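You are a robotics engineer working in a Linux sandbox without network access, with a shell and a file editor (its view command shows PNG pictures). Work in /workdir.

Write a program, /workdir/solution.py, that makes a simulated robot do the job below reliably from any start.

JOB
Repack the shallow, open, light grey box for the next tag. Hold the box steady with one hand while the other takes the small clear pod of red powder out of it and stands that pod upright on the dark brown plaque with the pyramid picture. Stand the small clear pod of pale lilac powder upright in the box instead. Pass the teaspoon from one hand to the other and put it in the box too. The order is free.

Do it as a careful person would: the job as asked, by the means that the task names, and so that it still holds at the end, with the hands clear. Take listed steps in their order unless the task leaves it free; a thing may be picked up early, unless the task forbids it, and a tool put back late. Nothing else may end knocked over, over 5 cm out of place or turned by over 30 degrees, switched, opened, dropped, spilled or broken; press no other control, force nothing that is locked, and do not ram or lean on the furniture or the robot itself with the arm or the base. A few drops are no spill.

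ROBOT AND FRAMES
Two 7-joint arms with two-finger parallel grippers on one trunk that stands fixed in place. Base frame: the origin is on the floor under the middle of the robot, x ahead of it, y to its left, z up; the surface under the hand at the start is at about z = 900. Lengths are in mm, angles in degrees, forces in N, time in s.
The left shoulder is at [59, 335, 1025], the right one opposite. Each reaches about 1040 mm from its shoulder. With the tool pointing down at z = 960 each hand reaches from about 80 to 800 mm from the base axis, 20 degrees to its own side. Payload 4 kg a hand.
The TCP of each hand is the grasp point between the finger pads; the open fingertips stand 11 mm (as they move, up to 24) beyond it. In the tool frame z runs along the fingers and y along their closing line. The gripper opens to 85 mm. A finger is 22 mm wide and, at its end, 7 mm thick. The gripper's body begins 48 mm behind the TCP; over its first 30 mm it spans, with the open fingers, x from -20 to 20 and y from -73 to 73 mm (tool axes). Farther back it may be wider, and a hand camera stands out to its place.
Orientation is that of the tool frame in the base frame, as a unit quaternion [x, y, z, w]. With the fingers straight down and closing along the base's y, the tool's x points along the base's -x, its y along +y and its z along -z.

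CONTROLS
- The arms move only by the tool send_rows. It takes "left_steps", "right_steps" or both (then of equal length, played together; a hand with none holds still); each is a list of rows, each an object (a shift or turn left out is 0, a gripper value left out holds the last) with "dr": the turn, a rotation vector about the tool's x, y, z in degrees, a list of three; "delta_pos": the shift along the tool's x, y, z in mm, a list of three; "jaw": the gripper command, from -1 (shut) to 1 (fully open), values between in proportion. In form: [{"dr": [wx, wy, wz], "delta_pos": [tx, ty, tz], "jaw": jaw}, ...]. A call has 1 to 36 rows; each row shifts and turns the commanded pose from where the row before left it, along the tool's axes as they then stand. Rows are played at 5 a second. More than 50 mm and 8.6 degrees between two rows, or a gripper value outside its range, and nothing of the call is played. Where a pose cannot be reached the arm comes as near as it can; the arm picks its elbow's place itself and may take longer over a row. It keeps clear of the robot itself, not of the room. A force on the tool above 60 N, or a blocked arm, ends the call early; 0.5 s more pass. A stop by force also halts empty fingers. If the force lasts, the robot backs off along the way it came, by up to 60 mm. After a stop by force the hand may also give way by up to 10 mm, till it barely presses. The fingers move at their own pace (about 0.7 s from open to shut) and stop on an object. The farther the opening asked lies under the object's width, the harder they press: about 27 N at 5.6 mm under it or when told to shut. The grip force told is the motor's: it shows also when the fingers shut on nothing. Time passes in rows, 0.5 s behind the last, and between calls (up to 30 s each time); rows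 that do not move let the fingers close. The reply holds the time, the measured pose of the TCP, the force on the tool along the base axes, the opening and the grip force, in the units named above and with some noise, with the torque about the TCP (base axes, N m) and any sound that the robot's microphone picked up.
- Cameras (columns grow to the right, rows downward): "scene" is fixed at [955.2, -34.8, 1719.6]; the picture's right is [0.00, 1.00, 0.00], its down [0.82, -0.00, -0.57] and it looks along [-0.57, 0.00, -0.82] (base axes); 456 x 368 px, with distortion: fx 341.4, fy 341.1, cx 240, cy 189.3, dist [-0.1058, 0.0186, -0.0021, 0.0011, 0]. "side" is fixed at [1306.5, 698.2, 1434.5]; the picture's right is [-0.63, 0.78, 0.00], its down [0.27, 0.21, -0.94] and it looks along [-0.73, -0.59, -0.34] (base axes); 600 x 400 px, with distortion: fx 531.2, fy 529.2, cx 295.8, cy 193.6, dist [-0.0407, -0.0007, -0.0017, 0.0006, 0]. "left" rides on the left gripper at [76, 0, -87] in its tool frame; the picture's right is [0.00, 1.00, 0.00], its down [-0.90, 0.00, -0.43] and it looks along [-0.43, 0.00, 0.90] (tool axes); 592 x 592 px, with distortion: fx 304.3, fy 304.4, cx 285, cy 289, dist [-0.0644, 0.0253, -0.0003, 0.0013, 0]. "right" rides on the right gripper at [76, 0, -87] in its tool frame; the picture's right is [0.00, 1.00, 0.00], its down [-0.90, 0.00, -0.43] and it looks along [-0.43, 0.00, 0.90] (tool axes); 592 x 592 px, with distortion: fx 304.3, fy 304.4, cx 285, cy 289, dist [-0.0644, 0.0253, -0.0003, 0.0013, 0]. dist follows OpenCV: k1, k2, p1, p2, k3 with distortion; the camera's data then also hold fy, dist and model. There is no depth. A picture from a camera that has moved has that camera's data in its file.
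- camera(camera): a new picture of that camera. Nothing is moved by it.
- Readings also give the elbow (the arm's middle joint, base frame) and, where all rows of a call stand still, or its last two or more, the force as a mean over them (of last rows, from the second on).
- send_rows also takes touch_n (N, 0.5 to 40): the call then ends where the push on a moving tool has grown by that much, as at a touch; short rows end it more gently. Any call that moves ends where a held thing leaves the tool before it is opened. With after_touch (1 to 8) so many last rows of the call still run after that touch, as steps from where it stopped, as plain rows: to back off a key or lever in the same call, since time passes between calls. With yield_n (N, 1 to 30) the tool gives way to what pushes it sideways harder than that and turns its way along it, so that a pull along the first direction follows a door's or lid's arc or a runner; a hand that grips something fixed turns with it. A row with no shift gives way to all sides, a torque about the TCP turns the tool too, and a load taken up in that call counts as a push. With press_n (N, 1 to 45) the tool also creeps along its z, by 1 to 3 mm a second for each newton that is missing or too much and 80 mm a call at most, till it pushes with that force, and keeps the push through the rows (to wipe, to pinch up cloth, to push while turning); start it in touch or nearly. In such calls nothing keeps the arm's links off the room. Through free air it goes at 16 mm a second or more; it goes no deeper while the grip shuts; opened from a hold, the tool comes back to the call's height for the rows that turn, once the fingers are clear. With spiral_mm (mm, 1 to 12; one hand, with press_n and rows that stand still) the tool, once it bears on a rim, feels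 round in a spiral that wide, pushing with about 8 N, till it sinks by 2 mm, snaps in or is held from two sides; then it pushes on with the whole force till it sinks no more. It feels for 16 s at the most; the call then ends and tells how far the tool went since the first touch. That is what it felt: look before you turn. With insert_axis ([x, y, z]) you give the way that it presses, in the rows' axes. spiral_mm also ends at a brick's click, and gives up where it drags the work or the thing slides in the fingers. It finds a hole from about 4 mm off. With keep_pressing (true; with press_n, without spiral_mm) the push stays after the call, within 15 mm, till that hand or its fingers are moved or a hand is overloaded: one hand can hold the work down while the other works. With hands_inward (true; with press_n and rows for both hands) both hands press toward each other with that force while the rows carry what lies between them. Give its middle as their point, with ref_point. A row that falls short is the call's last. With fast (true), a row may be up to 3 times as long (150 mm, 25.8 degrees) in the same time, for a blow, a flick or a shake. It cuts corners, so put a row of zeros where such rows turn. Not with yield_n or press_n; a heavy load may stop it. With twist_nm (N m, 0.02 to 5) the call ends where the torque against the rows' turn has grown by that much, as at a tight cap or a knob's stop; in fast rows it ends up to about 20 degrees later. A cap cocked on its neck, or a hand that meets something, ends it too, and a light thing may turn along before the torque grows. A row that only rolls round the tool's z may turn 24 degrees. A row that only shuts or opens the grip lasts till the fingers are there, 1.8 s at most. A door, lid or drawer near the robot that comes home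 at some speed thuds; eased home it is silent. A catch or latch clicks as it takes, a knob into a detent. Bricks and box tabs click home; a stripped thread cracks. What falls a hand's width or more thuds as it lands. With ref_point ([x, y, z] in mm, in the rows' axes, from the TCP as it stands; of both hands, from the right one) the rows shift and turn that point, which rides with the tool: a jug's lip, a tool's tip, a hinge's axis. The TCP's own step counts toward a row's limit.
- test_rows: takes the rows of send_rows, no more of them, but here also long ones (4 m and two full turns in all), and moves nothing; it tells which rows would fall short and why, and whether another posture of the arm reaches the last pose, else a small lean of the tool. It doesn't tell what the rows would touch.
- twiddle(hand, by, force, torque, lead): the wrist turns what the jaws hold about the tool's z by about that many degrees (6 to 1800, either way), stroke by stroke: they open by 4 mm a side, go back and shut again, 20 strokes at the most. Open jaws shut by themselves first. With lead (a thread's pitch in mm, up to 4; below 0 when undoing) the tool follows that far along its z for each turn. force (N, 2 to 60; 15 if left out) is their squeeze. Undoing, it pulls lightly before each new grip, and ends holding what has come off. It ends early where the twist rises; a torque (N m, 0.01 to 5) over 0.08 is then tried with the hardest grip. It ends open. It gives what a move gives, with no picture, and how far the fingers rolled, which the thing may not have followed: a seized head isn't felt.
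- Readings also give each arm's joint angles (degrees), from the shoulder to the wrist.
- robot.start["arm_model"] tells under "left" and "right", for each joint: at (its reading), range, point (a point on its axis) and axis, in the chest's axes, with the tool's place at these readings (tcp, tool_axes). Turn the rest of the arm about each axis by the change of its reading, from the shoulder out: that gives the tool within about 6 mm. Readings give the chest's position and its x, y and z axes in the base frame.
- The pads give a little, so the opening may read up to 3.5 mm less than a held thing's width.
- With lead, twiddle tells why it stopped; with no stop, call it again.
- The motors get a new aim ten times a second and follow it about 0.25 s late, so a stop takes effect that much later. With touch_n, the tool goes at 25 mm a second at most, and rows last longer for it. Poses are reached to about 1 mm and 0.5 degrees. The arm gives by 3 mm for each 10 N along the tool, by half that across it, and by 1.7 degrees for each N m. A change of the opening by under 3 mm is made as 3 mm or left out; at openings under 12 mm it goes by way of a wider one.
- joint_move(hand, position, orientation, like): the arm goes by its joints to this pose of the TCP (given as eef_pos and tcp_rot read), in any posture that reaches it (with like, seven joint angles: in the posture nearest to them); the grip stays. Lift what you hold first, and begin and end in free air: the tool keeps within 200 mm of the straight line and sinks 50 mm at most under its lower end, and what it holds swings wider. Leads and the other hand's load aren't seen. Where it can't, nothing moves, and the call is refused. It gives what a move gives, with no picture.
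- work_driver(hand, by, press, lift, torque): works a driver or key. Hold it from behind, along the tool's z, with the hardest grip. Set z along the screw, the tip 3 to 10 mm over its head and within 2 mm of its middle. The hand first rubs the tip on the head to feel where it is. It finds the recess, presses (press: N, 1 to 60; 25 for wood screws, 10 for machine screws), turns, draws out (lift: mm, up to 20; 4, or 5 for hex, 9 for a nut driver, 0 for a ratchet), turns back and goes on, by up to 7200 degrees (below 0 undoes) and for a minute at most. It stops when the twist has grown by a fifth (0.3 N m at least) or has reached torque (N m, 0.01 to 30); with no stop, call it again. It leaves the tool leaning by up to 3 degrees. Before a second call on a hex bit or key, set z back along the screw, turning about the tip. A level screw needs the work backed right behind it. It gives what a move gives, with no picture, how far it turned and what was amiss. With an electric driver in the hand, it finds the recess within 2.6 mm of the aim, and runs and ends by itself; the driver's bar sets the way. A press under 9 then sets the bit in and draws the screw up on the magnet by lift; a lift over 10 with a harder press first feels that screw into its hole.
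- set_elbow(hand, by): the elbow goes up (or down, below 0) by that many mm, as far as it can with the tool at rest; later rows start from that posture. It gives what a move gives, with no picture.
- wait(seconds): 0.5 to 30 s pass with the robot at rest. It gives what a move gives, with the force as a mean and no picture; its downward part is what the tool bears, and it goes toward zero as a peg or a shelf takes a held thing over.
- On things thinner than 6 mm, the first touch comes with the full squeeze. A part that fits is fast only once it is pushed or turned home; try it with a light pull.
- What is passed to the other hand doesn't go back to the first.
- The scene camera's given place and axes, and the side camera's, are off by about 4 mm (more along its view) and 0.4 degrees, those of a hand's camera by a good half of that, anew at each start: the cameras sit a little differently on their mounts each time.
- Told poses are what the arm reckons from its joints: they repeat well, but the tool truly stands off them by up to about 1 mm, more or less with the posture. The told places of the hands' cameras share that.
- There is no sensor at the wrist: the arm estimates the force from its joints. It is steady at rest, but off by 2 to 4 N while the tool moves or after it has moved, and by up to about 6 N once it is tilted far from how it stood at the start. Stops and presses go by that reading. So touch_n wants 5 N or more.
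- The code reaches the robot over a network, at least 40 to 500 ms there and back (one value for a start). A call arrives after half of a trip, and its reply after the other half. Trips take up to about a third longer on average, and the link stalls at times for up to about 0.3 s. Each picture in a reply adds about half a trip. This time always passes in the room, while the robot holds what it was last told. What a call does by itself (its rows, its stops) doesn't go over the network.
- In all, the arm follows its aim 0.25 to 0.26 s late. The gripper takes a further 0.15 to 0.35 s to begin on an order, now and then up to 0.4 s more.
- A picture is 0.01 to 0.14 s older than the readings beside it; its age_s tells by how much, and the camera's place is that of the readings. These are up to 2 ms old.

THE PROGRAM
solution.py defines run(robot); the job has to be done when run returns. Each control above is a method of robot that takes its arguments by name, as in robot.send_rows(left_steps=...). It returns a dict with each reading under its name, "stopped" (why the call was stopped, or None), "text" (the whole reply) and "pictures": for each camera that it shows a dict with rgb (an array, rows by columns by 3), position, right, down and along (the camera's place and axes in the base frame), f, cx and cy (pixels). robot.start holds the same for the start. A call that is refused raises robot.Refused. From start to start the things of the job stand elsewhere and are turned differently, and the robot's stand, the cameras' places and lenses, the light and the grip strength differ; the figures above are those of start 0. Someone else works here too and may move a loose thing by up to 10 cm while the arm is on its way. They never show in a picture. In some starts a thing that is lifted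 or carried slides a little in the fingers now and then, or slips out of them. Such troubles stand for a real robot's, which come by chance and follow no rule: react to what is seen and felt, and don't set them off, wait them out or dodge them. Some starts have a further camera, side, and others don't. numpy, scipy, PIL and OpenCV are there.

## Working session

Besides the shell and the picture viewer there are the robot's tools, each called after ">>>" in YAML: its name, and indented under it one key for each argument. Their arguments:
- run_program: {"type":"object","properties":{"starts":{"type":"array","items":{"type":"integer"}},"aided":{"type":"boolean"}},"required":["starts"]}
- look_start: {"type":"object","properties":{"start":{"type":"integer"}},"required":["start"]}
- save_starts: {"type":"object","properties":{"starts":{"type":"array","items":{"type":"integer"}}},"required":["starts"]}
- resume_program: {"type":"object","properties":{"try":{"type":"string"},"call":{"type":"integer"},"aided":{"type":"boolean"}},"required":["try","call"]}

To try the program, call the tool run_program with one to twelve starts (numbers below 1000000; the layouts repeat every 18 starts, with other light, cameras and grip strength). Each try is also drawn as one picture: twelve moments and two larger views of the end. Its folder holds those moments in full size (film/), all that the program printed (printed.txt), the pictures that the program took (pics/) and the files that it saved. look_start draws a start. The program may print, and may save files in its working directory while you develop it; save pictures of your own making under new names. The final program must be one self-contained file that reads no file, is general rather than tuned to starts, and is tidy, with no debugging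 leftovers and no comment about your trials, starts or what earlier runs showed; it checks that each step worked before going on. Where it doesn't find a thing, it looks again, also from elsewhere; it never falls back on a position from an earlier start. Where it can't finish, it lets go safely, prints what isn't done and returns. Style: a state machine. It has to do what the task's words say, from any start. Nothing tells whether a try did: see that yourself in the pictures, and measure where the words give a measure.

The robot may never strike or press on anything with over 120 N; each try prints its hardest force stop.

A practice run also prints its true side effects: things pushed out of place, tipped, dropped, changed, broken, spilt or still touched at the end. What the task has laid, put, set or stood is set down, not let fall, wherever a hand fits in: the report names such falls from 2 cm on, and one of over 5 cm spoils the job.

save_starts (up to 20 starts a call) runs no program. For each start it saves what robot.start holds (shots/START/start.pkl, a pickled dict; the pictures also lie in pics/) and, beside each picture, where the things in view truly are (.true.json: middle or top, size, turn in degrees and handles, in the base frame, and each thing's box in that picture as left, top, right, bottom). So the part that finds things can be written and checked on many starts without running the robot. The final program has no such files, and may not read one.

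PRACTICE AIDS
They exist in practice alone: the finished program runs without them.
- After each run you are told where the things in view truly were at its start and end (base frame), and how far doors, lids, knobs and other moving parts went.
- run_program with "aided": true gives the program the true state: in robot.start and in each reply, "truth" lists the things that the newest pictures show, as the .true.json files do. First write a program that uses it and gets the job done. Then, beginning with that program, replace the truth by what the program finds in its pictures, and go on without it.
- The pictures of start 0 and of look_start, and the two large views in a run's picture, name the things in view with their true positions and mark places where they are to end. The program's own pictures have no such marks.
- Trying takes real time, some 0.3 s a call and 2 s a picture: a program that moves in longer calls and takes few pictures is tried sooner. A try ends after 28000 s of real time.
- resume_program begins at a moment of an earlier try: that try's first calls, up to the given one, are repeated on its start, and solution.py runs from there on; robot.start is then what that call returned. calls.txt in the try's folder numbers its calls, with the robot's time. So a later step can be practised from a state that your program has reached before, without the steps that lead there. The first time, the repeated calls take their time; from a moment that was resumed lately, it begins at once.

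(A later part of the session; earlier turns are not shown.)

>>> run_program:
  starts: [18,19,20,21,22,23]
  aided: true

```text
start 18: the program ran to its end; ended at 131 s after 83 calls; force stops 0; side effects: none; picture: runs/004_start18/film.png
truly, at the start (base frame, mm): powder tray middle [400.0, -110.0, 911.0], turned -90.0 degrees; red powder jar middle [400.0, -80.0, 918.0], turned -90.0 degrees; rust plaque middle [446.0, 126.0, 907.0], turned -11.0 degrees; lilac powder jar middle [765.0, 42.0, 914.0], turned 160.0 degrees; powder tray top [400.0, -110.0, 904.0], turned -90.0 degrees; teaspoon middle [528.0, -95.0, 907.0], turned 85.0 degrees; gear stencil middle [588.0, 118.0, 901.0], its own corners [[567.0, 245.0, 902.0], [547.0, -4.0, 900.0], [609.0, -9.0, 901.0], [629.0, 240.0, 902.0]], 100% lying open; red powder lid middle [400.0, -80.0, 929.0], turned -90.0 degrees; wave stencil middle [619.0, 4.0, 900.0], its own corners [[601.0, 60.0, 901.0], [597.0, -50.0, 900.0], [637.0, -51.0, 900.0], [641.0, 59.0, 901.0]], 100% lying open; word stencil middle [684.0, 146.0, 901.0], its own corners [[592.0, 229.0, 901.0], [598.0, 57.0, 900.0], [776.0, 64.0, 900.0], [770.0, 236.0, 901.0]], 100% lying open; blue art tile middle [688.0, 7.0, 902.0], turned -105.0 degrees; heat tool switch middle [600.0, -425.0, 961.0], slid to 0.0 (shut 0.0, open 12.0); heat tool middle [565.0, -425.0, 928.0], turned -90.0 degrees; long board middle [625.0, -180.0, 903.0], turned -90.0 degrees; lilac powder lid middle [765.0, 42.0, 925.0], turned 160.0 degrees; remedy word stamp middle [720.0, -168.0, 912.0], turned -103.0 degrees
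truly, at the end (base frame, mm): powder tray middle [399.0, -110.0, 911.0], turned -90.0 degrees; red powder jar middle [446.0, 124.0, 928.0], turned -90.0 degrees; rust plaque middle [446.0, 126.0, 907.0], turned -11.0 degrees; lilac powder jar middle [421.0, -129.0, 918.0], turned 160.0 degrees; powder tray top [399.0, -110.0, 904.0], turned -90.0 degrees; teaspoon middle [372.0, -108.0, 911.0], turned -90.0 degrees; lilac powder lid middle [421.0, -129.0, 929.0], turned 160.0 degrees; heat tool switch middle [600.0, -425.0, 961.0], slid to 0.0 (shut 0.0, open 12.0); heat tool middle [565.0, -425.0, 928.0], turned -90.0 degrees; red powder lid middle [446.0, 124.0, 939.0], turned -90.0 degrees; long board middle [625.0, -180.0, 903.0], turned -90.0 degrees; wave stencil middle [619.0, 4.0, 900.0], its own corners [[601.0, 60.0, 901.0], [597.0, -50.0, 900.0], [637.0, -51.0, 900.0], [641.0, 59.0, 901.0]], 100% lying open; gear stencil middle [588.0, 118.0, 901.0], its own corners [[567.0, 245.0, 902.0], [547.0, -4.0, 900.0], [609.0, -9.0, 901.0], [629.0, 240.0, 902.0]], 100% lying open; blue art tile middle [688.0, 7.0, 902.0], turned -105.0 degrees; cream mount board middle [745.0, -295.0, 901.0], turned -86.0 degrees; remedy word stamp middle [720.0, -168.0, 912.0], turned -103.0 degrees
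truly, parts that move: heat tool switch slides from 0 (shut) to 12 (open) mm: 0 at the start, 0 to 0 on the way, 0 at the end
[278.0, -250.9, 1376.0] F [0.5, 0.1, -0.2] gap 25.5 0.1 t 92.7 []
go right [528.5 -89.  926.8] err [ 0.7 -0.5 -0.4] 0.1 j [21.1, 35.8, -10.0, 79.5, 6.2, 65.2, 53.2] elb [291.0, -247.0, 1367.0] F [2.7, -0.9, -1.0] gap 25.5 0.0 t 95.0 []
jaw right 0 6.0 37.0 [1.2, -0.8, -0.4] 96.6
go right [528.5 -89.  966.8] err [ 0.2 -0.4  0.5] 0.2 j [20.9, 33.5, -10.4, 75.6, 5.8, 71.3, 53.5] elb [278.0, -252.1, 1375.9] F [1.4, -1.2, -1.1] gap 6.0 37.2 t 97.8 []
   T spup teaspoon [529.0, -95.0, 948.0] 85.0 4
go right [270. -60. 970.] err [-0.1  0.   0.8] 0.4 j [68.4, 9.4, 19.1, 111.6, -3.5, 59.2, -137.6] elb [91.1, -266.1, 1440.0] F [1.8, 0.6, -1.4] gap 6.0 37.1 t 104.8 []
   T sppass teaspoon [271.0, -53.0, 951.0] -90.0 4
go left [ 270.    32.7 1005.1] err [-0.1 -0.2 -0.2] 0.2 j [73.0, -3.4, 41.0, 128.3, -40.3, 42.7, -94.2] elb [61.1, 352.0, 1445.1] F [1.1, 0.0, 0.5] gap 30.5 0.0 t 107.0 []
go left [ 2.700e+02 -8.000e-01  9.553e+02] err [ 0.6 -0.4 -0.3] 0.2 j [76.8, 7.7, 44.8, 131.5, -59.8, 39.3, -76.3] elb [81.1, 272.8, 1441.0] F [-0.1, -0.4, 1.2] gap 30.5 0.1 t 110.2 []
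jaw left 0 8.8 38.2 [0.4, 0.1, 1.2] 111.7
jaw right 30 30.0 0.0 [2.8, 0.4, -0.1] 112.9
go right [ 270.  -80. 1030.] err [ 0.5  0.8 -0.5] 0.4 j [67.7, 4.1, 19.2, 105.7, -1.2, 70.6, -138.0] elb [76.8, -303.0, 1443.8] F [3.4, -0.8, -2.6] gap 85.2 0.0 t 114.4 []
go right [ 400 -350 1100] err [ 0.1 -1.   0.1] 0.2 j [36.7, 3.7, 43.8, 93.6, -2.4, 83.8, -82.5] elb [90.2, -317.0, 1443.9] F [2.7, 0.2, -1.2] gap 85.2 0.0 t 116.8 []
go left [373.  -62.  966.1] err [-0.5 -1.  -0.6] 0.2 j [73.8, 24.8, 47.4, 104.3, -49.7, 55.6, -92.8] elb [117.9, 159.0, 1405.1] F [-1.4, -0.3, -0.8] gap 8.8 38.7 t 118.5 []
   T spin teaspoon [372.0, -111.0, 950.0] -90.0 14
STOP stopped in row 20 (left hand): the force on the tool changed by as much as was asked; the commanded pose now lies on the row's line, as far along as the tool got
go left [373.  -62.  927.1] err [-0.1  1.3  3.5] 0.2 j [70.8, 27.3, 44.2, 107.9, -54.9, 51.6, -86.5] elb [132.0, 146.0, 1397.1] F [-0.1, -1.2, 2.4] gap 8.8 38.9 t 123.5 []
jaw left 24 23.5 0.0 [0.0, -1.1, 0.9] 124.8
go left [ 372.8  -60.7 1030.5] err [0.2 0.6 0.8] 0.3 j [75.3, 19.7, 48.9, 97.2, -41.7, 62.9, -101.9] elb [103.9, 190.1, 1419.1] F [-0.4, -1.0, -0.9] gap 23.5 0.0 t 126.0 []
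go left [ 343.  -110.  1047.2] err [-0.2  0.1 -0.2] 0.3 j [87.8, 26.9, 36.6, 77.5, -3.2, 71.6, -54.8] elb [73.9, 137.0, 1397.9] F [0.2, -0.4, -0.8] gap 85.2 0.1 t 130.4 []
   T end teaspoon [372.0, -108.0, 911.0] -90.0 5

start 19: the program ran to its end; ended at 127 s after 83 calls; force stops 0; side effects: none; picture: runs/004_start19/film.png
truly, at the start (base frame, mm): powder tray middle [450.0, -110.0, 911.0], turned -90.0 degrees; red powder jar middle [450.0, -80.0, 918.0], turned -90.0 degrees; rust plaque middle [479.0, 121.0, 907.0], turned -102.0 degrees; lilac powder jar middle [815.0, 42.0, 914.0], turned 160.0 degrees; powder tray top [450.0, -110.0, 904.0], turned -90.0 degrees; teaspoon middle [539.0, -299.0, 907.0], turned -68.0 degrees; red powder lid middle [450.0, -80.0, 929.0], turned -90.0 degrees; gear stencil middle [638.0, 118.0, 901.0], its own corners [[617.0, 245.0, 902.0], [597.0, -4.0, 900.0], [659.0, -9.0, 901.0], [679.0, 240.0, 902.0]], 100% lying open; long board middle [675.0, -180.0, 903.0], turned -90.0 degrees; heat tool switch middle [650.0, -425.0, 961.0], slid to 0.0 (shut 0.0, open 12.0); heat tool middle [615.0, -425.0, 928.0], turned -90.0 degrees; wave stencil middle [669.0, 4.0, 900.0], its own corners [[651.0, 60.0, 901.0], [647.0, -50.0, 900.0], [687.0, -51.0, 900.0], [691.0, 59.0, 901.0]], 100% lying open; word stencil middle [734.0, 146.0, 901.0], its own corners [[642.0, 229.0, 901.0], [649.0, 57.0, 900.0], [826.0, 64.0, 900.0], [820.0, 236.0, 901.0]], 100% lying open; blue art tile middle [738.0, 7.0, 902.0], turned -105.0 degrees; remedy word stamp middle [770.0, -168.0, 912.0], turned -103.0 degrees
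truly, at the end (base frame, mm): powder tray middle [451.0, -110.0, 911.0], turned -90.0 degrees; red powder jar middle [479.0, 120.0, 928.0], turned -91.0 degrees; rust plaque middle [479.0, 121.0, 907.0], turned -102.0 degrees; lilac powder jar middle [473.0, -131.0, 918.0], turned 160.0 degrees; powder tray top [451.0, -110.0, 904.0], turned -90.0 degrees; teaspoon middle [424.0, -115.0, 911.0], turned -90.0 degrees; lilac powder lid middle [473.0, -131.0, 929.0], turned 160.0 degrees; red powder lid middle [479.0, 120.0, 939.0], turned -91.0 degrees; heat tool middle [615.0, -425.0, 928.0], turned -90.0 degrees; heat tool switch middle [650.0, -425.0, 961.0], slid to 0.0 (shut 0.0, open 12.0); long board middle [675.0, -180.0, 903.0], turned -90.0 degrees; wave stencil middle [669.0, 4.0, 900.0], its own corners [[651.0, 60.0, 901.0], [647.0, -50.0, 900.0], [687.0, -51.0, 900.0], [691.0, 59.0, 901.0]], 100% lying open; gear stencil middle [638.0, 118.0, 901.0], its own corners [[617.0, 245.0, 902.0], [597.0, -4.0, 900.0], [659.0, -9.0, 901.0], [679.0, 240.0, 902.0]], 100% lying open; blue art tile middle [738.0, 7.0, 902.0], turned -105.0 degrees; remedy word stamp middle [770.0, -168.0, 912.0], turned -103.0 degrees; cream mount board middle [795.0, -295.0, 901.0], turned -86.0 degrees
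truly, parts that move: heat tool switch slides from 0 (shut) to 12 (open) mm: 0 at the start, 0 to 0 on the way, 0 at the end
elb [252.0, -328.0, 1398.9] F [1.0, 0.9, -0.3] gap 25.9 0.1 t 93.2 []
go right [ 541.2 -304.6  926.8] err [ 0.1 -0.   0.1] 0.6 j [2.8, 29.6, -0.5, 89.8, 0.7, 60.5, -71.3] elb [268.0, -324.9, 1391.0] F [1.0, 0.7, 0.3] gap 25.9 0.0 t 95.4 []
jaw right 0 5.9 34.5 [1.0, 0.8, 0.4] 96.8
go right [ 541.2 -304.6  966.8] err [0.4 0.2 0.3] 0.4 j [2.7, 27.5, -0.3, 85.2, 0.1, 67.6, -71.2] elb [254.0, -325.8, 1397.9] F [1.2, 1.4, -0.1] gap 5.9 33.9 t 98.0 []
   T spup teaspoon [539.0, -299.0, 947.0] -68.0 1
go right [320. -60. 970.] err [ 0.5 -0.4 -0.1] 0.2 j [41.4, 14.0, -5.5, 105.4, 1.6, 60.5, -137.7] elb [138.9, -266.9, 1432.8] F [0.2, 0.6, -1.1] gap 5.9 33.7 t 101.3 []
   T sppass teaspoon [320.0, -54.0, 950.0] -90.0 1
go left [ 320.    32.7 1005.1] err [-0.3 -0.1 -0.7] 0.2 j [58.4, 4.3, 35.7, 122.2, -46.3, 49.8, -83.8] elb [84.0, 304.1, 1444.1] F [1.3, -0.9, 1.0] gap 30.4 0.0 t 103.1 []
go left [ 3.200e+02 -8.000e-01  9.553e+02] err [ 0.5  0.2 -0.1] 0.3 j [62.1, 12.8, 37.1, 125.1, -59.7, 45.0, -72.2] elb [110.9, 247.0, 1434.1] F [0.9, -2.3, 1.1] gap 30.4 0.1 t 106.3 []
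jaw left 0 8.8 35.5 [0.7, -2.3, 0.7] 107.6
jaw right 30 30.1 0.1 [0.2, 1.0, -0.2] 108.8
go right [ 320.  -80. 1030.] err [ 0.3 -0.3 -0.2] 0.5 j [39.1, 9.0, -4.8, 99.9, 0.4, 71.4, -134.1] elb [113.9, -293.2, 1441.0] F [1.1, 1.9, -0.4] gap 84.8 0.0 t 110.3 []
go right [ 400 -350 1100] err [-0.7 -0.4  0.6] 0.2 j [11.1, 3.4, 15.9, 93.0, -0.9, 83.7, -85.2] elb [87.0, -330.1, 1445.0] F [-0.5, 2.1, -0.8] gap 84.8 0.1 t 112.7 []
go left [423.  -63.  966.1] err [0.1 0.4 0. ] 0.1 j [63.0, 28.3, 40.6, 96.9, -48.9, 58.4, -92.0] elb [157.9, 151.9, 1392.9] F [-0.4, -0.7, 0.9] gap 8.8 36.1 t 114.4 []
   T spin teaspoon [424.0, -115.0, 953.0] -90.0 10
STOP stopped in row 20 (left hand): the force on the tool changed by as much as was asked; the commanded pose now lies on the row's line, as far along as the tool got
go left [423.  -63.  927.1] err [ 0.1 -0.5  3.3] 0.4 j [61.1, 30.9, 38.0, 100.0, -52.8, 54.2, -87.1] elb [172.0, 140.9, 1383.9] F [0.1, -2.7, 2.5] gap 8.8 35.7 t 119.4 []
jaw left 24 23.6 0.1 [-0.1, -2.8, 1.8] 120.6
go left [ 423.2  -63.4 1030.2] err [-0.2  0.5  0.3] 0.0 j [64.0, 24.2, 41.8, 89.7, -42.4, 65.9, -100.5] elb [143.0, 175.0, 1407.2] F [0.4, -1.3, 0.8] gap 23.6 0.0 t 121.8 []
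go left [ 393.  -111.  1047.2] err [-0.   0.1  0.9] 0.2 j [77.9, 29.5, 31.3, 71.9, -3.4, 72.7, -50.6] elb [110.1, 126.0, 1389.0] F [2.3, -1.1, 0.0] gap 84.8 0.1 t 126.3 []
   T end teaspoon [424.0, -115.0, 911.0] -90.0 0

start 20: the program ran to its end; ended at 119 s after 83 calls; force stops 0; side effects: none; picture: runs/004_start20/film.png
truly, at the start (base frame, mm): powder tray middle [450.0, -110.0, 911.0], turned -90.0 degrees; red powder jar middle [450.0, -80.0, 918.0], turned -90.0 degrees; rust plaque middle [498.0, 128.0, 907.0], turned 146.0 degrees; lilac powder jar middle [815.0, 42.0, 914.0], turned 160.0 degrees; powder tray top [450.0, -110.0, 904.0], turned -90.0 degrees; teaspoon middle [547.0, -316.0, 907.0], turned -25.0 degrees; gear stencil middle [638.0, 118.0, 901.0], its own corners [[617.0, 245.0, 902.0], [597.0, -4.0, 900.0], [659.0, -9.0, 901.0], [679.0, 240.0, 902.0]], 100% lying open; red powder lid middle [450.0, -80.0, 929.0], turned -90.0 degrees; wave stencil middle [669.0, 4.0, 900.0], its own corners [[651.0, 60.0, 901.0], [647.0, -50.0, 900.0], [687.0, -51.0, 900.0], [691.0, 59.0, 901.0]], 100% lying open; word stencil middle [734.0, 146.0, 901.0], its own corners [[642.0, 229.0, 901.0], [649.0, 57.0, 900.0], [826.0, 64.0, 900.0], [820.0, 236.0, 901.0]], 100% lying open; blue art tile middle [738.0, 7.0, 902.0], turned -105.0 degrees; lilac powder lid middle [815.0, 42.0, 925.0], turned 160.0 degrees; wooden rubbing stick middle [645.0, 492.0, 902.0], turned -142.0 degrees
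truly, at the end (base frame, mm): powder tray middle [451.0, -111.0, 911.0], turned -91.0 degrees; red powder jar middle [498.0, 128.0, 928.0], turned -93.0 degrees; rust plaque middle [498.0, 128.0, 907.0], turned 146.0 degrees; lilac powder jar middle [474.0, -132.0, 918.0], turned 160.0 degrees; powder tray top [451.0, -111.0, 904.0], turned -91.0 degrees; teaspoon middle [424.0, -113.0, 911.0], turned -91.0 degrees; lilac powder lid middle [474.0, -132.0, 929.0], turned 160.0 degrees; red powder lid middle [498.0, 128.0, 939.0], turned -93.0 degrees; heat tool middle [615.0, -425.0, 928.0], turned -90.0 degrees; heat tool switch middle [650.0, -425.0, 961.0], slid to 0.0 (shut 0.0, open 12.0); long board middle [675.0, -180.0, 903.0], turned -90.0 degrees; wave stencil middle [669.0, 4.0, 900.0], its own corners [[651.0, 60.0, 901.0], [647.0, -50.0, 900.0], [687.0, -51.0, 900.0], [691.0, 59.0, 901.0]], 100% lying open; gear stencil middle [638.0, 118.0, 901.0], its own corners [[617.0, 245.0, 902.0], [597.0, -4.0, 900.0], [659.0, -9.0, 901.0], [679.0, 240.0, 902.0]], 100% lying open; blue art tile middle [738.0, 7.0, 902.0], turned -105.0 degrees; remedy word stamp middle [770.0, -168.0, 912.0], turned -103.0 degrees; cream mount board middle [795.0, -295.0, 901.0], turned -86.0 degrees
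truly, parts that move: heat tool switch slides from 0 (shut) to 12 (open) mm: 0 at the start, 0 to 0 on the way, 0 at the end
 [262.0, -346.8, 1394.1] F [-0.8, 1.6, 1.8] gap 26.0 0.0 t 86.8 []
go right [ 552.4 -318.5  926.8] err [ 0.4 -0.6  0.3] 0.3 j [-3.0, 31.3, -6.7, 87.0, 4.0, 62.0, -29.5] elb [277.9, -347.1, 1385.1] F [-0.5, 0.1, 1.7] gap 26.0 0.1 t 88.9 []
jaw right 0 6.0 29.6 [-0.4, 0.0, 1.6] 90.4
go right [ 552.4 -318.5  966.8] err [-0.2 -0.2  0.1] 0.1 j [-3.0, 28.8, -6.7, 83.4, 3.6, 67.9, -29.1] elb [261.8, -345.8, 1394.0] F [-1.3, 0.3, -0.7] gap 6.0 30.1 t 91.5 []
   T spup teaspoon [546.0, -316.0, 947.0] -25.0 2
go right [321. -60. 970.] err [-0.2 -0.3  0.3] 0.3 j [42.5, 13.9, -4.0, 105.5, 1.1, 60.5, -137.0] elb [138.0, -266.0, 1433.0] F [-0.1, -0.3, 0.0] gap 6.0 30.2 t 95.3 []
   T sppass teaspoon [321.0, -55.0, 950.0] -90.0 2
go left [ 321.    32.7 1005.1] err [ 0.3  0.4 -0.5] 0.3 j [58.9, 4.2, 36.0, 122.1, -45.8, 49.6, -84.3] elb [83.0, 304.0, 1444.1] F [1.5, 1.9, -2.0] gap 30.5 0.0 t 97.1 []
go left [ 3.210e+02 -8.000e-01  9.553e+02] err [ 0.7 -0.7  0.2] 0.4 j [62.1, 12.9, 37.2, 125.3, -60.4, 44.8, -72.0] elb [111.0, 246.9, 1434.0] F [0.8, 2.0, -1.0] gap 30.5 0.0 t 100.1 []
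jaw left 0 8.8 31.8 [0.0, 2.4, -1.7] 101.5
jaw right 30 30.0 0.0 [0.2, 0.9, 1.8] 102.6
go right [ 321.  -80. 1030.] err [-0.4 -0.3  0. ] 0.4 j [41.0, 8.7, -3.4, 100.1, 0.9, 71.1, -134.5] elb [110.8, -292.9, 1441.2] F [0.1, 0.7, -0.4] gap 84.8 0.0 t 104.1 []
go right [ 400 -350 1100] err [ 0.9  0.1 -0.5] 0.3 j [12.4, 3.8, 17.3, 92.9, -1.2, 83.7, -84.8] elb [90.1, -329.0, 1445.0] F [0.6, 1.1, 0.2] gap 84.8 0.0 t 106.3 []
go left [424.  -63.  966.1] err [ 0.1 -0.3  0. ] 0.3 j [63.0, 28.3, 40.5, 96.6, -48.7, 58.4, -91.9] elb [159.0, 152.1, 1393.2] F [-0.6, 2.2, -1.6] gap 8.8 31.8 t 107.9 []
   T spin teaspoon [423.0, -114.0, 953.0] -91.0 10
STOP stopped in row 20 (left hand): the force on the tool changed by as much as was asked; the commanded pose now lies on the row's line, as far along as the tool got
go left [424.  -63.  927.1] err [ 0.4 -0.8  3. ] 0.4 j [60.8, 31.1, 37.8, 99.4, -52.5, 54.7, -87.3] elb [173.0, 140.0, 1382.9] F [1.4, 1.2, 0.6] gap 8.8 31.8 t 112.7 []
jaw left 24 23.5 0.2 [1.3, 0.9, -0.3] 113.9
go left [ 423.4  -63.7 1029.9] err [-0.3  0.   0.4] 0.4 j [64.2, 24.1, 41.7, 89.6, -42.1, 65.6, -100.8] elb [143.2, 174.9, 1407.0] F [0.1, 2.2, -1.1] gap 23.5 0.0 t 115.0 []
go left [ 394.  -111.  1047.2] err [0.9 1.  0.1] 0.2 j [77.7, 29.5, 31.2, 72.0, -3.4, 72.4, -50.5] elb [111.1, 125.9, 1389.0] F [-0.7, 2.1, -0.9] gap 84.8 0.0 t 119.3 []
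   T end teaspoon [424.0, -113.0, 911.0] -91.0 0

start 21: the program ran to its end; ended at 150 s after 83 calls; force stops 0; side effects: none; picture: runs/004_start21/film.png
truly, at the start (base frame, mm): powder tray middle [450.0, -110.0, 911.0], turned -90.0 degrees; red powder jar middle [450.0, -80.0, 918.0], turned -90.0 degrees; rust plaque middle [447.0, 284.0, 907.0], turned 138.0 degrees; lilac powder jar middle [815.0, 42.0, 914.0], turned 160.0 degrees; powder tray top [450.0, -110.0, 904.0], turned -90.0 degrees; teaspoon middle [456.0, -417.0, 907.0], turned 92.0 degrees; red powder lid middle [450.0, -80.0, 929.0], turned -90.0 degrees; long board middle [675.0, -180.0, 903.0], turned -90.0 degrees; gear stencil middle [638.0, 118.0, 901.0], its own corners [[617.0, 245.0, 902.0], [597.0, -4.0, 900.0], [659.0, -9.0, 901.0], [679.0, 240.0, 902.0]], 100% lying open; wave stencil middle [669.0, 4.0, 900.0], its own corners [[651.0, 60.0, 901.0], [647.0, -50.0, 900.0], [687.0, -51.0, 900.0], [691.0, 59.0, 901.0]], 100% lying open; heat tool middle [615.0, -425.0, 928.0], turned -90.0 degrees; heat tool switch middle [650.0, -425.0, 961.0], slid to 0.0 (shut 0.0, open 12.0); remedy word stamp middle [770.0, -168.0, 912.0], turned -103.0 degrees; word stencil middle [734.0, 146.0, 901.0], its own corners [[642.0, 229.0, 901.0], [649.0, 57.0, 900.0], [826.0, 64.0, 900.0], [820.0, 236.0, 901.0]], 100% lying open; blue art tile middle [738.0, 7.0, 902.0], turned -105.0 degrees; curious word stamp middle [820.0, -150.0, 912.0], turned -81.0 degrees
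truly, at the end (base frame, mm): powder tray middle [450.0, -111.0, 911.0], turned -90.0 degrees; red powder jar middle [448.0, 285.0, 928.0], turned -90.0 degrees; rust plaque middle [447.0, 284.0, 907.0], turned 138.0 degrees; lilac powder jar middle [473.0, -131.0, 918.0], turned 160.0 degrees; powder tray top [450.0, -111.0, 904.0], turned -90.0 degrees; teaspoon middle [423.0, -111.0, 911.0], turned -90.0 degrees; lilac powder lid middle [473.0, -131.0, 929.0], turned 160.0 degrees; heat tool middle [615.0, -425.0, 928.0], turned -90.0 degrees; heat tool switch middle [650.0, -425.0, 961.0], slid to 0.0 (shut 0.0, open 12.0); long board middle [675.0, -180.0, 903.0], turned -90.0 degrees; wave stencil middle [669.0, 4.0, 900.0], its own corners [[651.0, 60.0, 901.0], [647.0, -50.0, 900.0], [687.0, -51.0, 900.0], [691.0, 59.0, 901.0]], 100% lying open; gear stencil middle [638.0, 118.0, 901.0], its own corners [[617.0, 245.0, 902.0], [597.0, -4.0, 900.0], [659.0, -9.0, 901.0], [679.0, 240.0, 902.0]], 100% lying open; blue art tile middle [738.0, 7.0, 902.0], turned -105.0 degrees; remedy word stamp middle [770.0, -168.0, 912.0], turned -103.0 degrees; red powder lid middle [448.0, 285.0, 939.0], turned -90.0 degrees; cream mount board middle [795.0, -295.0, 901.0], turned -86.0 degrees
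truly, parts that move: heat tool switch slides from 0 (shut) to 12 (open) mm: 0 at the start, 0 to 0 on the way, 0 at the end
0, -0.6, -0.7] gap 26.0 0.1 t 105.7 []
go right [ 455.8 -411.   926.8] err [ 0.1 -0.6 -0.4] 0.3 j [-22.1, 21.5, -13.8, 104.5, 6.2, 54.7, 97.9] elb [199.9, -393.0, 1417.1] F [-0.5, -0.2, 0.0] gap 26.0 0.0 t 108.1 []
jaw right 0 6.0 33.2 [-0.6, -0.4, 0.1] 110.2
go right [ 455.8 -411.   966.8] err [ 0.2 -0.5  0.7] 0.5 j [-22.2, 18.6, -14.1, 100.1, 5.5, 62.2, 97.9] elb [181.1, -384.9, 1423.9] F [-0.2, -2.7, -2.7] gap 6.0 33.0 t 111.8 []
   T spup teaspoon [457.0, -417.0, 947.0] 92.0 3
go right [320. -60. 970.] err [-0.2  0.6  0.1] 0.3 j [42.3, 14.2, -4.7, 105.0, 1.5, 61.0, -137.4] elb [140.1, -265.0, 1433.0] F [-1.4, -1.9, -1.1] gap 6.0 32.7 t 120.1 []
   T sppass teaspoon [320.0, -51.0, 950.0] -90.0 4
go left [ 320.    32.7 1005.1] err [-1.7  1.4 -0.1] 0.5 j [74.1, 4.6, 52.7, 122.4, -46.7, 51.4, -82.3] elb [78.1, 295.1, 1444.0] F [-0.9, -1.2, -1.1] gap 30.4 0.1 t 122.3 []
go left [ 3.200e+02 -8.000e-01  9.553e+02] err [ 0.5 -1.1 -0.1] 0.2 j [73.2, 15.1, 51.3, 125.3, -62.7, 49.4, -69.2] elb [100.9, 223.0, 1430.2] F [-0.5, -0.5, 1.3] gap 30.4 0.1 t 126.1 []
jaw left 0 8.8 35.0 [0.3, -1.1, 1.6] 127.7
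jaw right 30 30.0 0.0 [-1.0, -1.4, -0.7] 129.2
go right [ 320.  -80. 1030.] err [ 0.6 -0.2  0.3] 0.4 j [39.9, 8.9, -3.9, 99.9, 0.3, 71.4, -133.9] elb [113.0, -293.1, 1441.1] F [-0.2, -0.9, -0.2] gap 85.2 0.0 t 130.9 []
go right [ 400 -350 1100] err [-0.7  0.9  0.6] 0.4 j [11.9, 3.2, 16.6, 93.3, -1.0, 83.3, -85.0] elb [85.9, -329.9, 1445.0] F [0.5, 0.4, 0.2] gap 85.2 0.0 t 134.3 []
go left [423.  -63.  966.1] err [-0.5  0.1  0.5] 0.5 j [69.6, 31.3, 52.1, 97.3, -55.2, 63.4, -87.0] elb [145.0, 124.0, 1382.0] F [0.4, -0.2, -0.9] gap 8.8 35.0 t 136.1 []
   T spin teaspoon [422.0, -111.0, 954.0] -90.0 12
STOP stopped in row 20 (left hand): the force on the tool changed by as much as was asked; the commanded pose now lies on the row's line, as far along as the tool got
go left [423.  -63.  927.1] err [-0.5 -0.9  3.3] 0.3 j [68.8, 34.3, 50.8, 100.2, -59.3, 60.2, -82.4] elb [153.9, 107.9, 1370.2] F [-0.7, -1.4, 1.5] gap 8.8 34.6 t 141.5 []
jaw left 24 23.6 0.0 [-0.9, -1.3, 0.6] 142.9
go left [ 422.5  -63.9 1030.2] err [-0.1 -0.6  0.7] 0.2 j [71.5, 27.5, 54.7, 89.5, -48.5, 70.7, -96.1] elb [131.1, 143.9, 1395.9] F [-1.0, -1.1, -1.8] gap 23.6 0.2 t 144.5 []
go left [ 393.  -111.  1047.2] err [ 0.3 -0.2  0.7] 0.3 j [85.2, 32.0, 45.0, 72.2, -11.3, 73.5, -44.9] elb [86.1, 105.0, 1379.2] F [-0.4, -0.3, -1.9] gap 85.2 0.0 t 149.3 []
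   T end teaspoon [423.0, -111.0, 911.0] -90.0 0

start 22: the program ran to its end; ended at 118 s after 83 calls; force stops 0; side effects: none; picture: runs/004_start22/film.png
truly, at the start (base frame, mm): powder tray middle [400.0, -160.0, 911.0], turned -90.0 degrees; red powder jar middle [400.0, -130.0, 918.0], turned -90.0 degrees; rust plaque middle [405.0, 159.0, 907.0], turned 35.0 degrees; lilac powder jar middle [765.0, -8.0, 914.0], turned 160.0 degrees; powder tray top [400.0, -160.0, 904.0], turned -90.0 degrees; teaspoon middle [355.0, -388.0, 907.0], turned -31.0 degrees; red powder lid middle [400.0, -130.0, 929.0], turned -90.0 degrees; long board middle [625.0, -230.0, 903.0], turned -90.0 degrees; gear stencil middle [588.0, 68.0, 901.0], its own corners [[567.0, 195.0, 902.0], [547.0, -54.0, 900.0], [609.0, -59.0, 901.0], [629.0, 190.0, 902.0]], 100% lying open; heat tool switch middle [600.0, -475.0, 961.0], slid to 0.0 (shut 0.0, open 12.0); heat tool middle [565.0, -475.0, 928.0], turned -90.0 degrees; wave stencil middle [619.0, -46.0, 900.0], its own corners [[601.0, 10.0, 901.0], [597.0, -100.0, 900.0], [637.0, -101.0, 900.0], [641.0, 9.0, 901.0]], 100% lying open; remedy word stamp middle [720.0, -218.0, 912.0], turned -103.0 degrees; word stencil middle [684.0, 96.0, 901.0], its own corners [[592.0, 179.0, 901.0], [599.0, 7.0, 900.0], [776.0, 14.0, 900.0], [770.0, 186.0, 901.0]], 100% lying open; blue art tile middle [688.0, -43.0, 902.0], turned -105.0 degrees
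truly, at the end (base frame, mm): powder tray middle [401.0, -161.0, 911.0], turned -90.0 degrees; red powder jar middle [405.0, 159.0, 928.0], turned -90.0 degrees; rust plaque middle [405.0, 159.0, 907.0], turned 35.0 degrees; lilac powder jar middle [421.0, -182.0, 918.0], turned 160.0 degrees; powder tray top [401.0, -161.0, 904.0], turned -90.0 degrees; teaspoon middle [373.0, -164.0, 911.0], turned -91.0 degrees; lilac powder lid middle [421.0, -182.0, 929.0], turned 160.0 degrees; heat tool middle [565.0, -475.0, 928.0], turned -90.0 degrees; heat tool switch middle [600.0, -475.0, 961.0], slid to 0.0 (shut 0.0, open 12.0); long board middle [625.0, -230.0, 903.0], turned -90.0 degrees; wave stencil middle [619.0, -46.0, 900.0], its own corners [[601.0, 10.0, 901.0], [597.0, -100.0, 900.0], [637.0, -101.0, 900.0], [641.0, 9.0, 901.0]], 100% lying open; red powder lid middle [405.0, 159.0, 939.0], turned -90.0 degrees; gear stencil middle [588.0, 68.0, 901.0], its own corners [[567.0, 195.0, 902.0], [547.0, -54.0, 900.0], [609.0, -59.0, 901.0], [629.0, 190.0, 902.0]], 100% lying open; remedy word stamp middle [720.0, -218.0, 912.0], turned -103.0 degrees; blue art tile middle [688.0, -43.0, 902.0], turned -105.0 degrees; cream mount board middle [745.0, -345.0, 901.0], turned -86.0 degrees
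truly, parts that move: heat tool switch slides from 0 (shut) to 12 (open) mm: 0 at the start, 0 to 0 on the way, 0 at the end
, -337.9, 1444.0] F [-0.7, 0.1, -1.6] gap 26.5 0.1 t 83.9 []
go right [ 360.1 -391.1  926.8] err [-0.   0.1 -0.1] 0.5 j [-3.9, 9.2, 9.0, 121.3, -1.9, 50.0, -17.3] elb [127.9, -340.0, 1440.1] F [-2.0, 0.0, -1.9] gap 26.5 0.1 t 86.0 []
jaw right 0 6.1 24.8 [-1.8, 0.5, -2.1] 87.5
go right [ 360.1 -391.1  966.8] err [ 0.3 -0.   0.1] 0.5 j [-3.5, 5.6, 9.0, 116.6, -1.0, 58.3, -17.7] elb [102.0, -337.8, 1443.0] F [-0.6, 0.2, -2.0] gap 6.1 24.3 t 88.6 []
   T spup teaspoon [356.0, -388.0, 947.0] -31.0 1
go right [270. -60. 970.] err [ 0.3 -0.2  0.4] 0.4 j [65.5, 9.4, 15.9, 111.5, -3.0, 59.2, -138.4] elb [94.2, -268.1, 1440.1] F [-2.2, 0.1, -1.7] gap 6.1 23.5 t 92.2 []
   T sppass teaspoon [270.0, -54.0, 951.0] -91.0 1
go left [ 270.    32.7 1005.1] err [-0.1  1.2 -1.4] 0.5 j [63.8, -2.7, 32.2, 128.1, -41.0, 43.2, -93.3] elb [58.0, 348.1, 1445.1] F [1.4, 0.5, 0.7] gap 30.3 0.0 t 94.0 []
go left [ 2.700e+02 -8.000e-01  9.553e+02] err [ 0.2 -0.8 -0.1] 0.2 j [67.4, 7.0, 34.1, 131.4, -59.0, 37.4, -77.2] elb [87.1, 282.0, 1442.1] F [0.4, -0.3, 0.7] gap 30.3 0.1 t 97.1 []
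jaw left 0 8.8 25.6 [1.7, 0.3, 0.8] 98.4
jaw right 30 29.9 0.1 [-2.4, 0.5, -1.9] 99.8
go right [ 270.  -80. 1030.] err [ 0.1 -1.2  0. ] 0.2 j [64.4, 3.6, 16.1, 106.1, -1.2, 70.3, -137.9] elb [77.0, -307.2, 1444.9] F [-0.5, 0.5, -2.7] gap 85.3 0.1 t 101.2 []
go right [ 400 -350 1100] err [ 0.2  1.6 -0.8] 0.2 j [34.1, 3.6, 40.8, 93.7, -2.6, 83.6, -82.9] elb [88.9, -319.0, 1444.0] F [-2.1, -0.6, -1.5] gap 85.3 0.1 t 104.0 []
go left [ 373.  -113.   966.1] err [-0.3 -0.3 -0.1] 0.3 j [70.7, 26.9, 37.4, 97.9, -46.2, 52.7, -101.9] elb [129.9, 150.0, 1397.9] F [0.3, -0.1, 1.3] gap 8.8 25.8 t 106.1 []
   T spin teaspoon [372.0, -164.0, 953.0] -90.0 10
STOP stopped in row 20 (left hand): the force on the tool changed by as much as was asked; the commanded pose now lies on the row's line, as far along as the tool got
go left [ 373.  -113.   927.1] err [ 0.7 -0.4  2.4] 0.3 j [68.1, 29.7, 34.5, 100.7, -50.6, 48.8, -96.8] elb [145.0, 135.9, 1388.1] F [0.3, -0.2, 2.0] gap 8.8 25.7 t 111.1 []
jaw left 24 24.1 0.1 [1.0, -0.3, 1.4] 112.2
go left [ 372.8 -113.6 1029.7] err [0.1 0.  0.5] 0.3 j [71.6, 22.9, 38.8, 90.7, -39.8, 61.0, -110.2] elb [118.9, 173.0, 1411.1] F [1.2, 0.1, 0.2] gap 24.1 0.0 t 113.4 []
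go left [ 343.  -161.  1047.2] err [ 0.1 -0.8  0.6] 0.2 j [82.5, 32.9, 28.6, 65.8, -2.1, 77.0, -58.6] elb [96.0, 101.8, 1376.9] F [1.1, -0.3, 1.8] gap 85.3 0.0 t 117.7 []
   T end teaspoon [373.0, -164.0, 911.0] -91.0 0

start 23: the program ran to its end; ended at 130 s after 83 calls; force stops 0; side effects: none; picture: runs/004_start23/film.png
truly, at the start (base frame, mm): powder tray middle [450.0, -60.0, 911.0], turned -90.0 degrees; red powder jar middle [450.0, -30.0, 918.0], turned -90.0 degrees; rust plaque middle [454.0, 330.0, 907.0], turned 62.0 degrees; lilac powder jar middle [815.0, 92.0, 914.0], turned 160.0 degrees; powder tray top [450.0, -60.0, 904.0], turned -90.0 degrees; teaspoon middle [651.0, -259.0, 907.0], turned -128.0 degrees; red powder lid middle [450.0, -30.0, 929.0], turned -90.0 degrees; long board middle [675.0, -130.0, 903.0], turned -90.0 degrees; gear stencil middle [638.0, 168.0, 901.0], its own corners [[617.0, 295.0, 902.0], [597.0, 46.0, 900.0], [659.0, 41.0, 901.0], [679.0, 290.0, 902.0]], 100% lying open; wave stencil middle [669.0, 54.0, 900.0], its own corners [[651.0, 110.0, 901.0], [647.0, 0.0, 900.0], [687.0, -1.0, 900.0], [691.0, 109.0, 901.0]], 100% lying open; heat tool switch middle [650.0, -375.0, 961.0], slid to 0.0 (shut 0.0, open 12.0); heat tool middle [615.0, -375.0, 928.0], turned -90.0 degrees; remedy word stamp middle [770.0, -118.0, 912.0], turned -103.0 degrees; blue art tile middle [738.0, 57.0, 902.0], turned -105.0 degrees; word stencil middle [734.0, 196.0, 901.0], its own corners [[642.0, 279.0, 901.0], [648.0, 107.0, 900.0], [826.0, 114.0, 900.0], [820.0, 286.0, 901.0]], 100% lying open; curious word stamp middle [820.0, -100.0, 912.0], turned -81.0 degrees
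truly, at the end (base frame, mm): powder tray middle [450.0, -61.0, 911.0], turned -90.0 degrees; red powder jar middle [454.0, 330.0, 928.0], turned -90.0 degrees; rust plaque middle [454.0, 330.0, 907.0], turned 62.0 degrees; lilac powder jar middle [473.0, -82.0, 918.0], turned 160.0 degrees; powder tray top [450.0, -61.0, 904.0], turned -90.0 degrees; teaspoon middle [423.0, -63.0, 911.0], turned -90.0 degrees; lilac powder lid middle [473.0, -82.0, 929.0], turned 160.0 degrees; heat tool middle [615.0, -375.0, 928.0], turned -90.0 degrees; heat tool switch middle [650.0, -375.0, 961.0], slid to 0.0 (shut 0.0, open 12.0); long board middle [675.0, -130.0, 903.0], turned -90.0 degrees; wave stencil middle [669.0, 54.0, 900.0], its own corners [[651.0, 110.0, 901.0], [647.0, 0.0, 900.0], [687.0, -1.0, 900.0], [691.0, 109.0, 901.0]], 100% lying open; gear stencil middle [638.0, 168.0, 901.0], its own corners [[617.0, 295.0, 902.0], [597.0, 46.0, 900.0], [659.0, 41.0, 901.0], [679.0, 290.0, 902.0]], 100% lying open; blue art tile middle [738.0, 57.0, 902.0], turned -105.0 degrees; remedy word stamp middle [770.0, -118.0, 912.0], turned -103.0 degrees; red powder lid middle [454.0, 330.0, 939.0], turned -90.0 degrees; curious word stamp middle [820.0, -100.0, 912.0], turned -81.0 degrees
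truly, parts that move: heat tool switch slides from 0 (shut) to 12 (open) mm: 0 at the start, 0 to 0 on the way, 0 at the end
46.2, -335.0, 1333.1] F [0.0, -0.9, 0.0] gap 26.1 0.1 t 96.2 []
go right [ 647.3 -263.7  926.8] err [-0.1 -0.9  0.3] 0.3 j [0.0, 44.6, -13.1, 62.9, 9.4, 73.5, -140.0] elb [355.0, -336.0, 1324.9] F [-0.5, -0.1, 0.1] gap 26.1 0.1 t 98.4 []
jaw right 0 6.1 31.2 [0.5, 0.4, 0.7] 99.8
go right [ 647.3 -263.7  966.8] err [-0.2 -0.3 -0.7] 0.4 j [0.8, 42.9, -12.6, 58.8, 9.0, 79.0, -139.7] elb [345.0, -332.0, 1334.0] F [0.2, 0.0, -1.2] gap 6.1 31.9 t 101.0 []
   T spup teaspoon [651.0, -258.0, 946.0] -128.0 1
go right [320. -60. 970.] err [ 1.1 -0.2  0.5] 0.2 j [22.0, 16.4, -30.0, 104.6, 9.1, 61.3, -145.3] elb [169.0, -293.0, 1429.2] F [-0.6, -1.1, 0.6] gap 6.1 31.4 t 104.6 []
   T sppass teaspoon [321.0, -54.0, 950.0] -90.0 1
go left [ 320.    32.7 1005.1] err [-0.8  0.7 -0.2] 0.5 j [93.2, 9.1, 77.4, 122.7, -51.6, 57.2, -76.2] elb [66.1, 257.0, 1439.0] F [0.0, 0.8, 1.2] gap 30.4 0.1 t 106.4 []
go left [ 3.200e+02 -8.000e-01  9.553e+02] err [ 0.1  0.  -0.8] 0.2 j [84.6, 20.1, 68.2, 125.7, -66.7, 56.8, -65.0] elb [83.1, 181.1, 1418.1] F [1.1, 1.0, 1.3] gap 30.4 0.1 t 109.6 []
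jaw left 0 8.7 32.8 [1.8, 0.4, 1.4] 111.0
jaw right 30 29.9 0.0 [-0.8, -1.2, -0.1] 112.4
go right [ 320.  -80. 1030.] err [0.1 0.  0.4] 0.5 j [19.2, 10.9, -29.6, 99.0, 5.9, 72.0, -140.5] elb [133.9, -310.9, 1439.0] F [-0.4, -0.8, -0.3] gap 85.3 0.0 t 113.9 []
go right [ 400 -350 1100] err [ 0.6 -0.7 -0.8] 0.3 j [-10.9, 4.1, -7.5, 92.4, 0.2, 83.4, -86.6] elb [88.2, -341.1, 1445.2] F [-1.1, 0.8, -0.6] gap 85.3 0.1 t 116.2 []
go left [423.  -13.  966.1] err [-0.3 -0.2  0.1] 0.3 j [74.0, 33.2, 66.8, 102.8, -59.9, 70.2, -76.6] elb [134.0, 107.0, 1373.9] F [0.1, 0.8, 0.1] gap 8.7 33.2 t 118.2 []
   T spin teaspoon [423.0, -65.0, 954.0] -90.0 9
STOP stopped in row 20 (left hand): the force on the tool changed by as much as was asked; the commanded pose now lies on the row's line, as far along as the tool got
go left [423.  -13.  927.1] err [-0.1 -0.6  3.3] 0.5 j [71.5, 35.8, 63.4, 106.0, -64.1, 66.8, -71.6] elb [148.1, 95.0, 1362.9] F [0.7, 0.4, 0.8] gap 8.7 33.1 t 123.3 []
jaw left 24 23.5 0.0 [0.6, -0.4, 0.7] 124.5
go left [ 422.9  -13.6 1030.3] err [0.1 0.9 0.5] 0.3 j [75.6, 28.5, 69.4, 95.3, -53.5, 76.6, -84.9] elb [120.1, 133.2, 1392.2] F [-0.5, -0.5, 0.1] gap 23.5 0.1 t 125.7 []
go left [ 393.   -61.  1047.2] err [-0.  -0.6 -1. ] 0.3 j [92.4, 29.5, 58.5, 81.7, -16.2, 70.5, -36.4] elb [59.2, 117.8, 1387.9] F [1.2, -1.7, -0.6] gap 84.7 0.0 t 130.2 []
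   T end teaspoon [423.0, -63.0, 911.0] -90.0 0
```

```bash
cd /workdir; for s in 18 21; do echo == $s; grep -E "^   T|STOP" runs/004_start$s/printed.txt | grep -v " T start" | cut -c1-80; done
cat > dev/quiet.py <<'E'
import builtins
_log=open('log.txt','w')
def print(*a): builtins.print(*a,file=_log,flush=True)
E
cat dev/quiet.py dev/base.py dev/e3.py > solution.py
```

```text
== 18
   T redup red powder jar [399.0, -80.0, 946.0] -90.0 0
   T redover red powder jar [444.0, 125.0, 947.0] -90.0 1
STOP stopped in row 12 (left hand): the force on the tool changed by as much as 
   T reddone red powder jar [446.0, 124.0, 928.0] -90.0 1
   T lilup lilac powder jar [764.0, 42.0, 945.0] 159.0 0
   T lilover lilac powder jar [422.0, -129.0, 945.0] 159.0 1
STOP stopped in row 17 (left hand): the force on the tool changed by as much as 
   T lildone lilac powder jar [421.0, -129.0, 918.0] 159.0 0
   T spup teaspoon [529.0, -95.0, 948.0] 85.0 4
   T sppass teaspoon [271.0, -53.0, 951.0] -90.0 4
   T spin teaspoon [372.0, -111.0, 950.0] -90.0 14
STOP stopped in row 20 (left hand): the force on the tool changed by as much as 
   T end teaspoon [372.0, -108.0, 911.0] -90.0 5
== 21
   T redup red powder jar [450.0, -80.0, 947.0] -90.0 0
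   T redover red powder jar [448.0, 284.0, 947.0] -90.0 0
STOP stopped in row 13 (left hand): the force on the tool changed by as much as 
   T reddone red powder jar [448.0, 285.0, 928.0] -90.0 0
   T lilup lilac powder jar [816.0, 42.0, 945.0] 160.0 0
   T lilover lilac powder jar [472.0, -130.0, 948.0] 160.0 0
STOP stopped in row 19 (left hand): the force on the tool changed by as much as 
   T lildone lilac powder jar [474.0, -131.0, 918.0] 160.0 0
   T spup teaspoon [457.0, -417.0, 947.0] 92.0 3
   T sppass teaspoon [320.0, -51.0, 950.0] -90.0 4
   T spin teaspoon [422.0, -111.0, 954.0] -90.0 12
STOP stopped in row 20 (left hand): the force on the tool changed by as much as 
   T end teaspoon [423.0, -111.0, 911.0] -90.0 0
```

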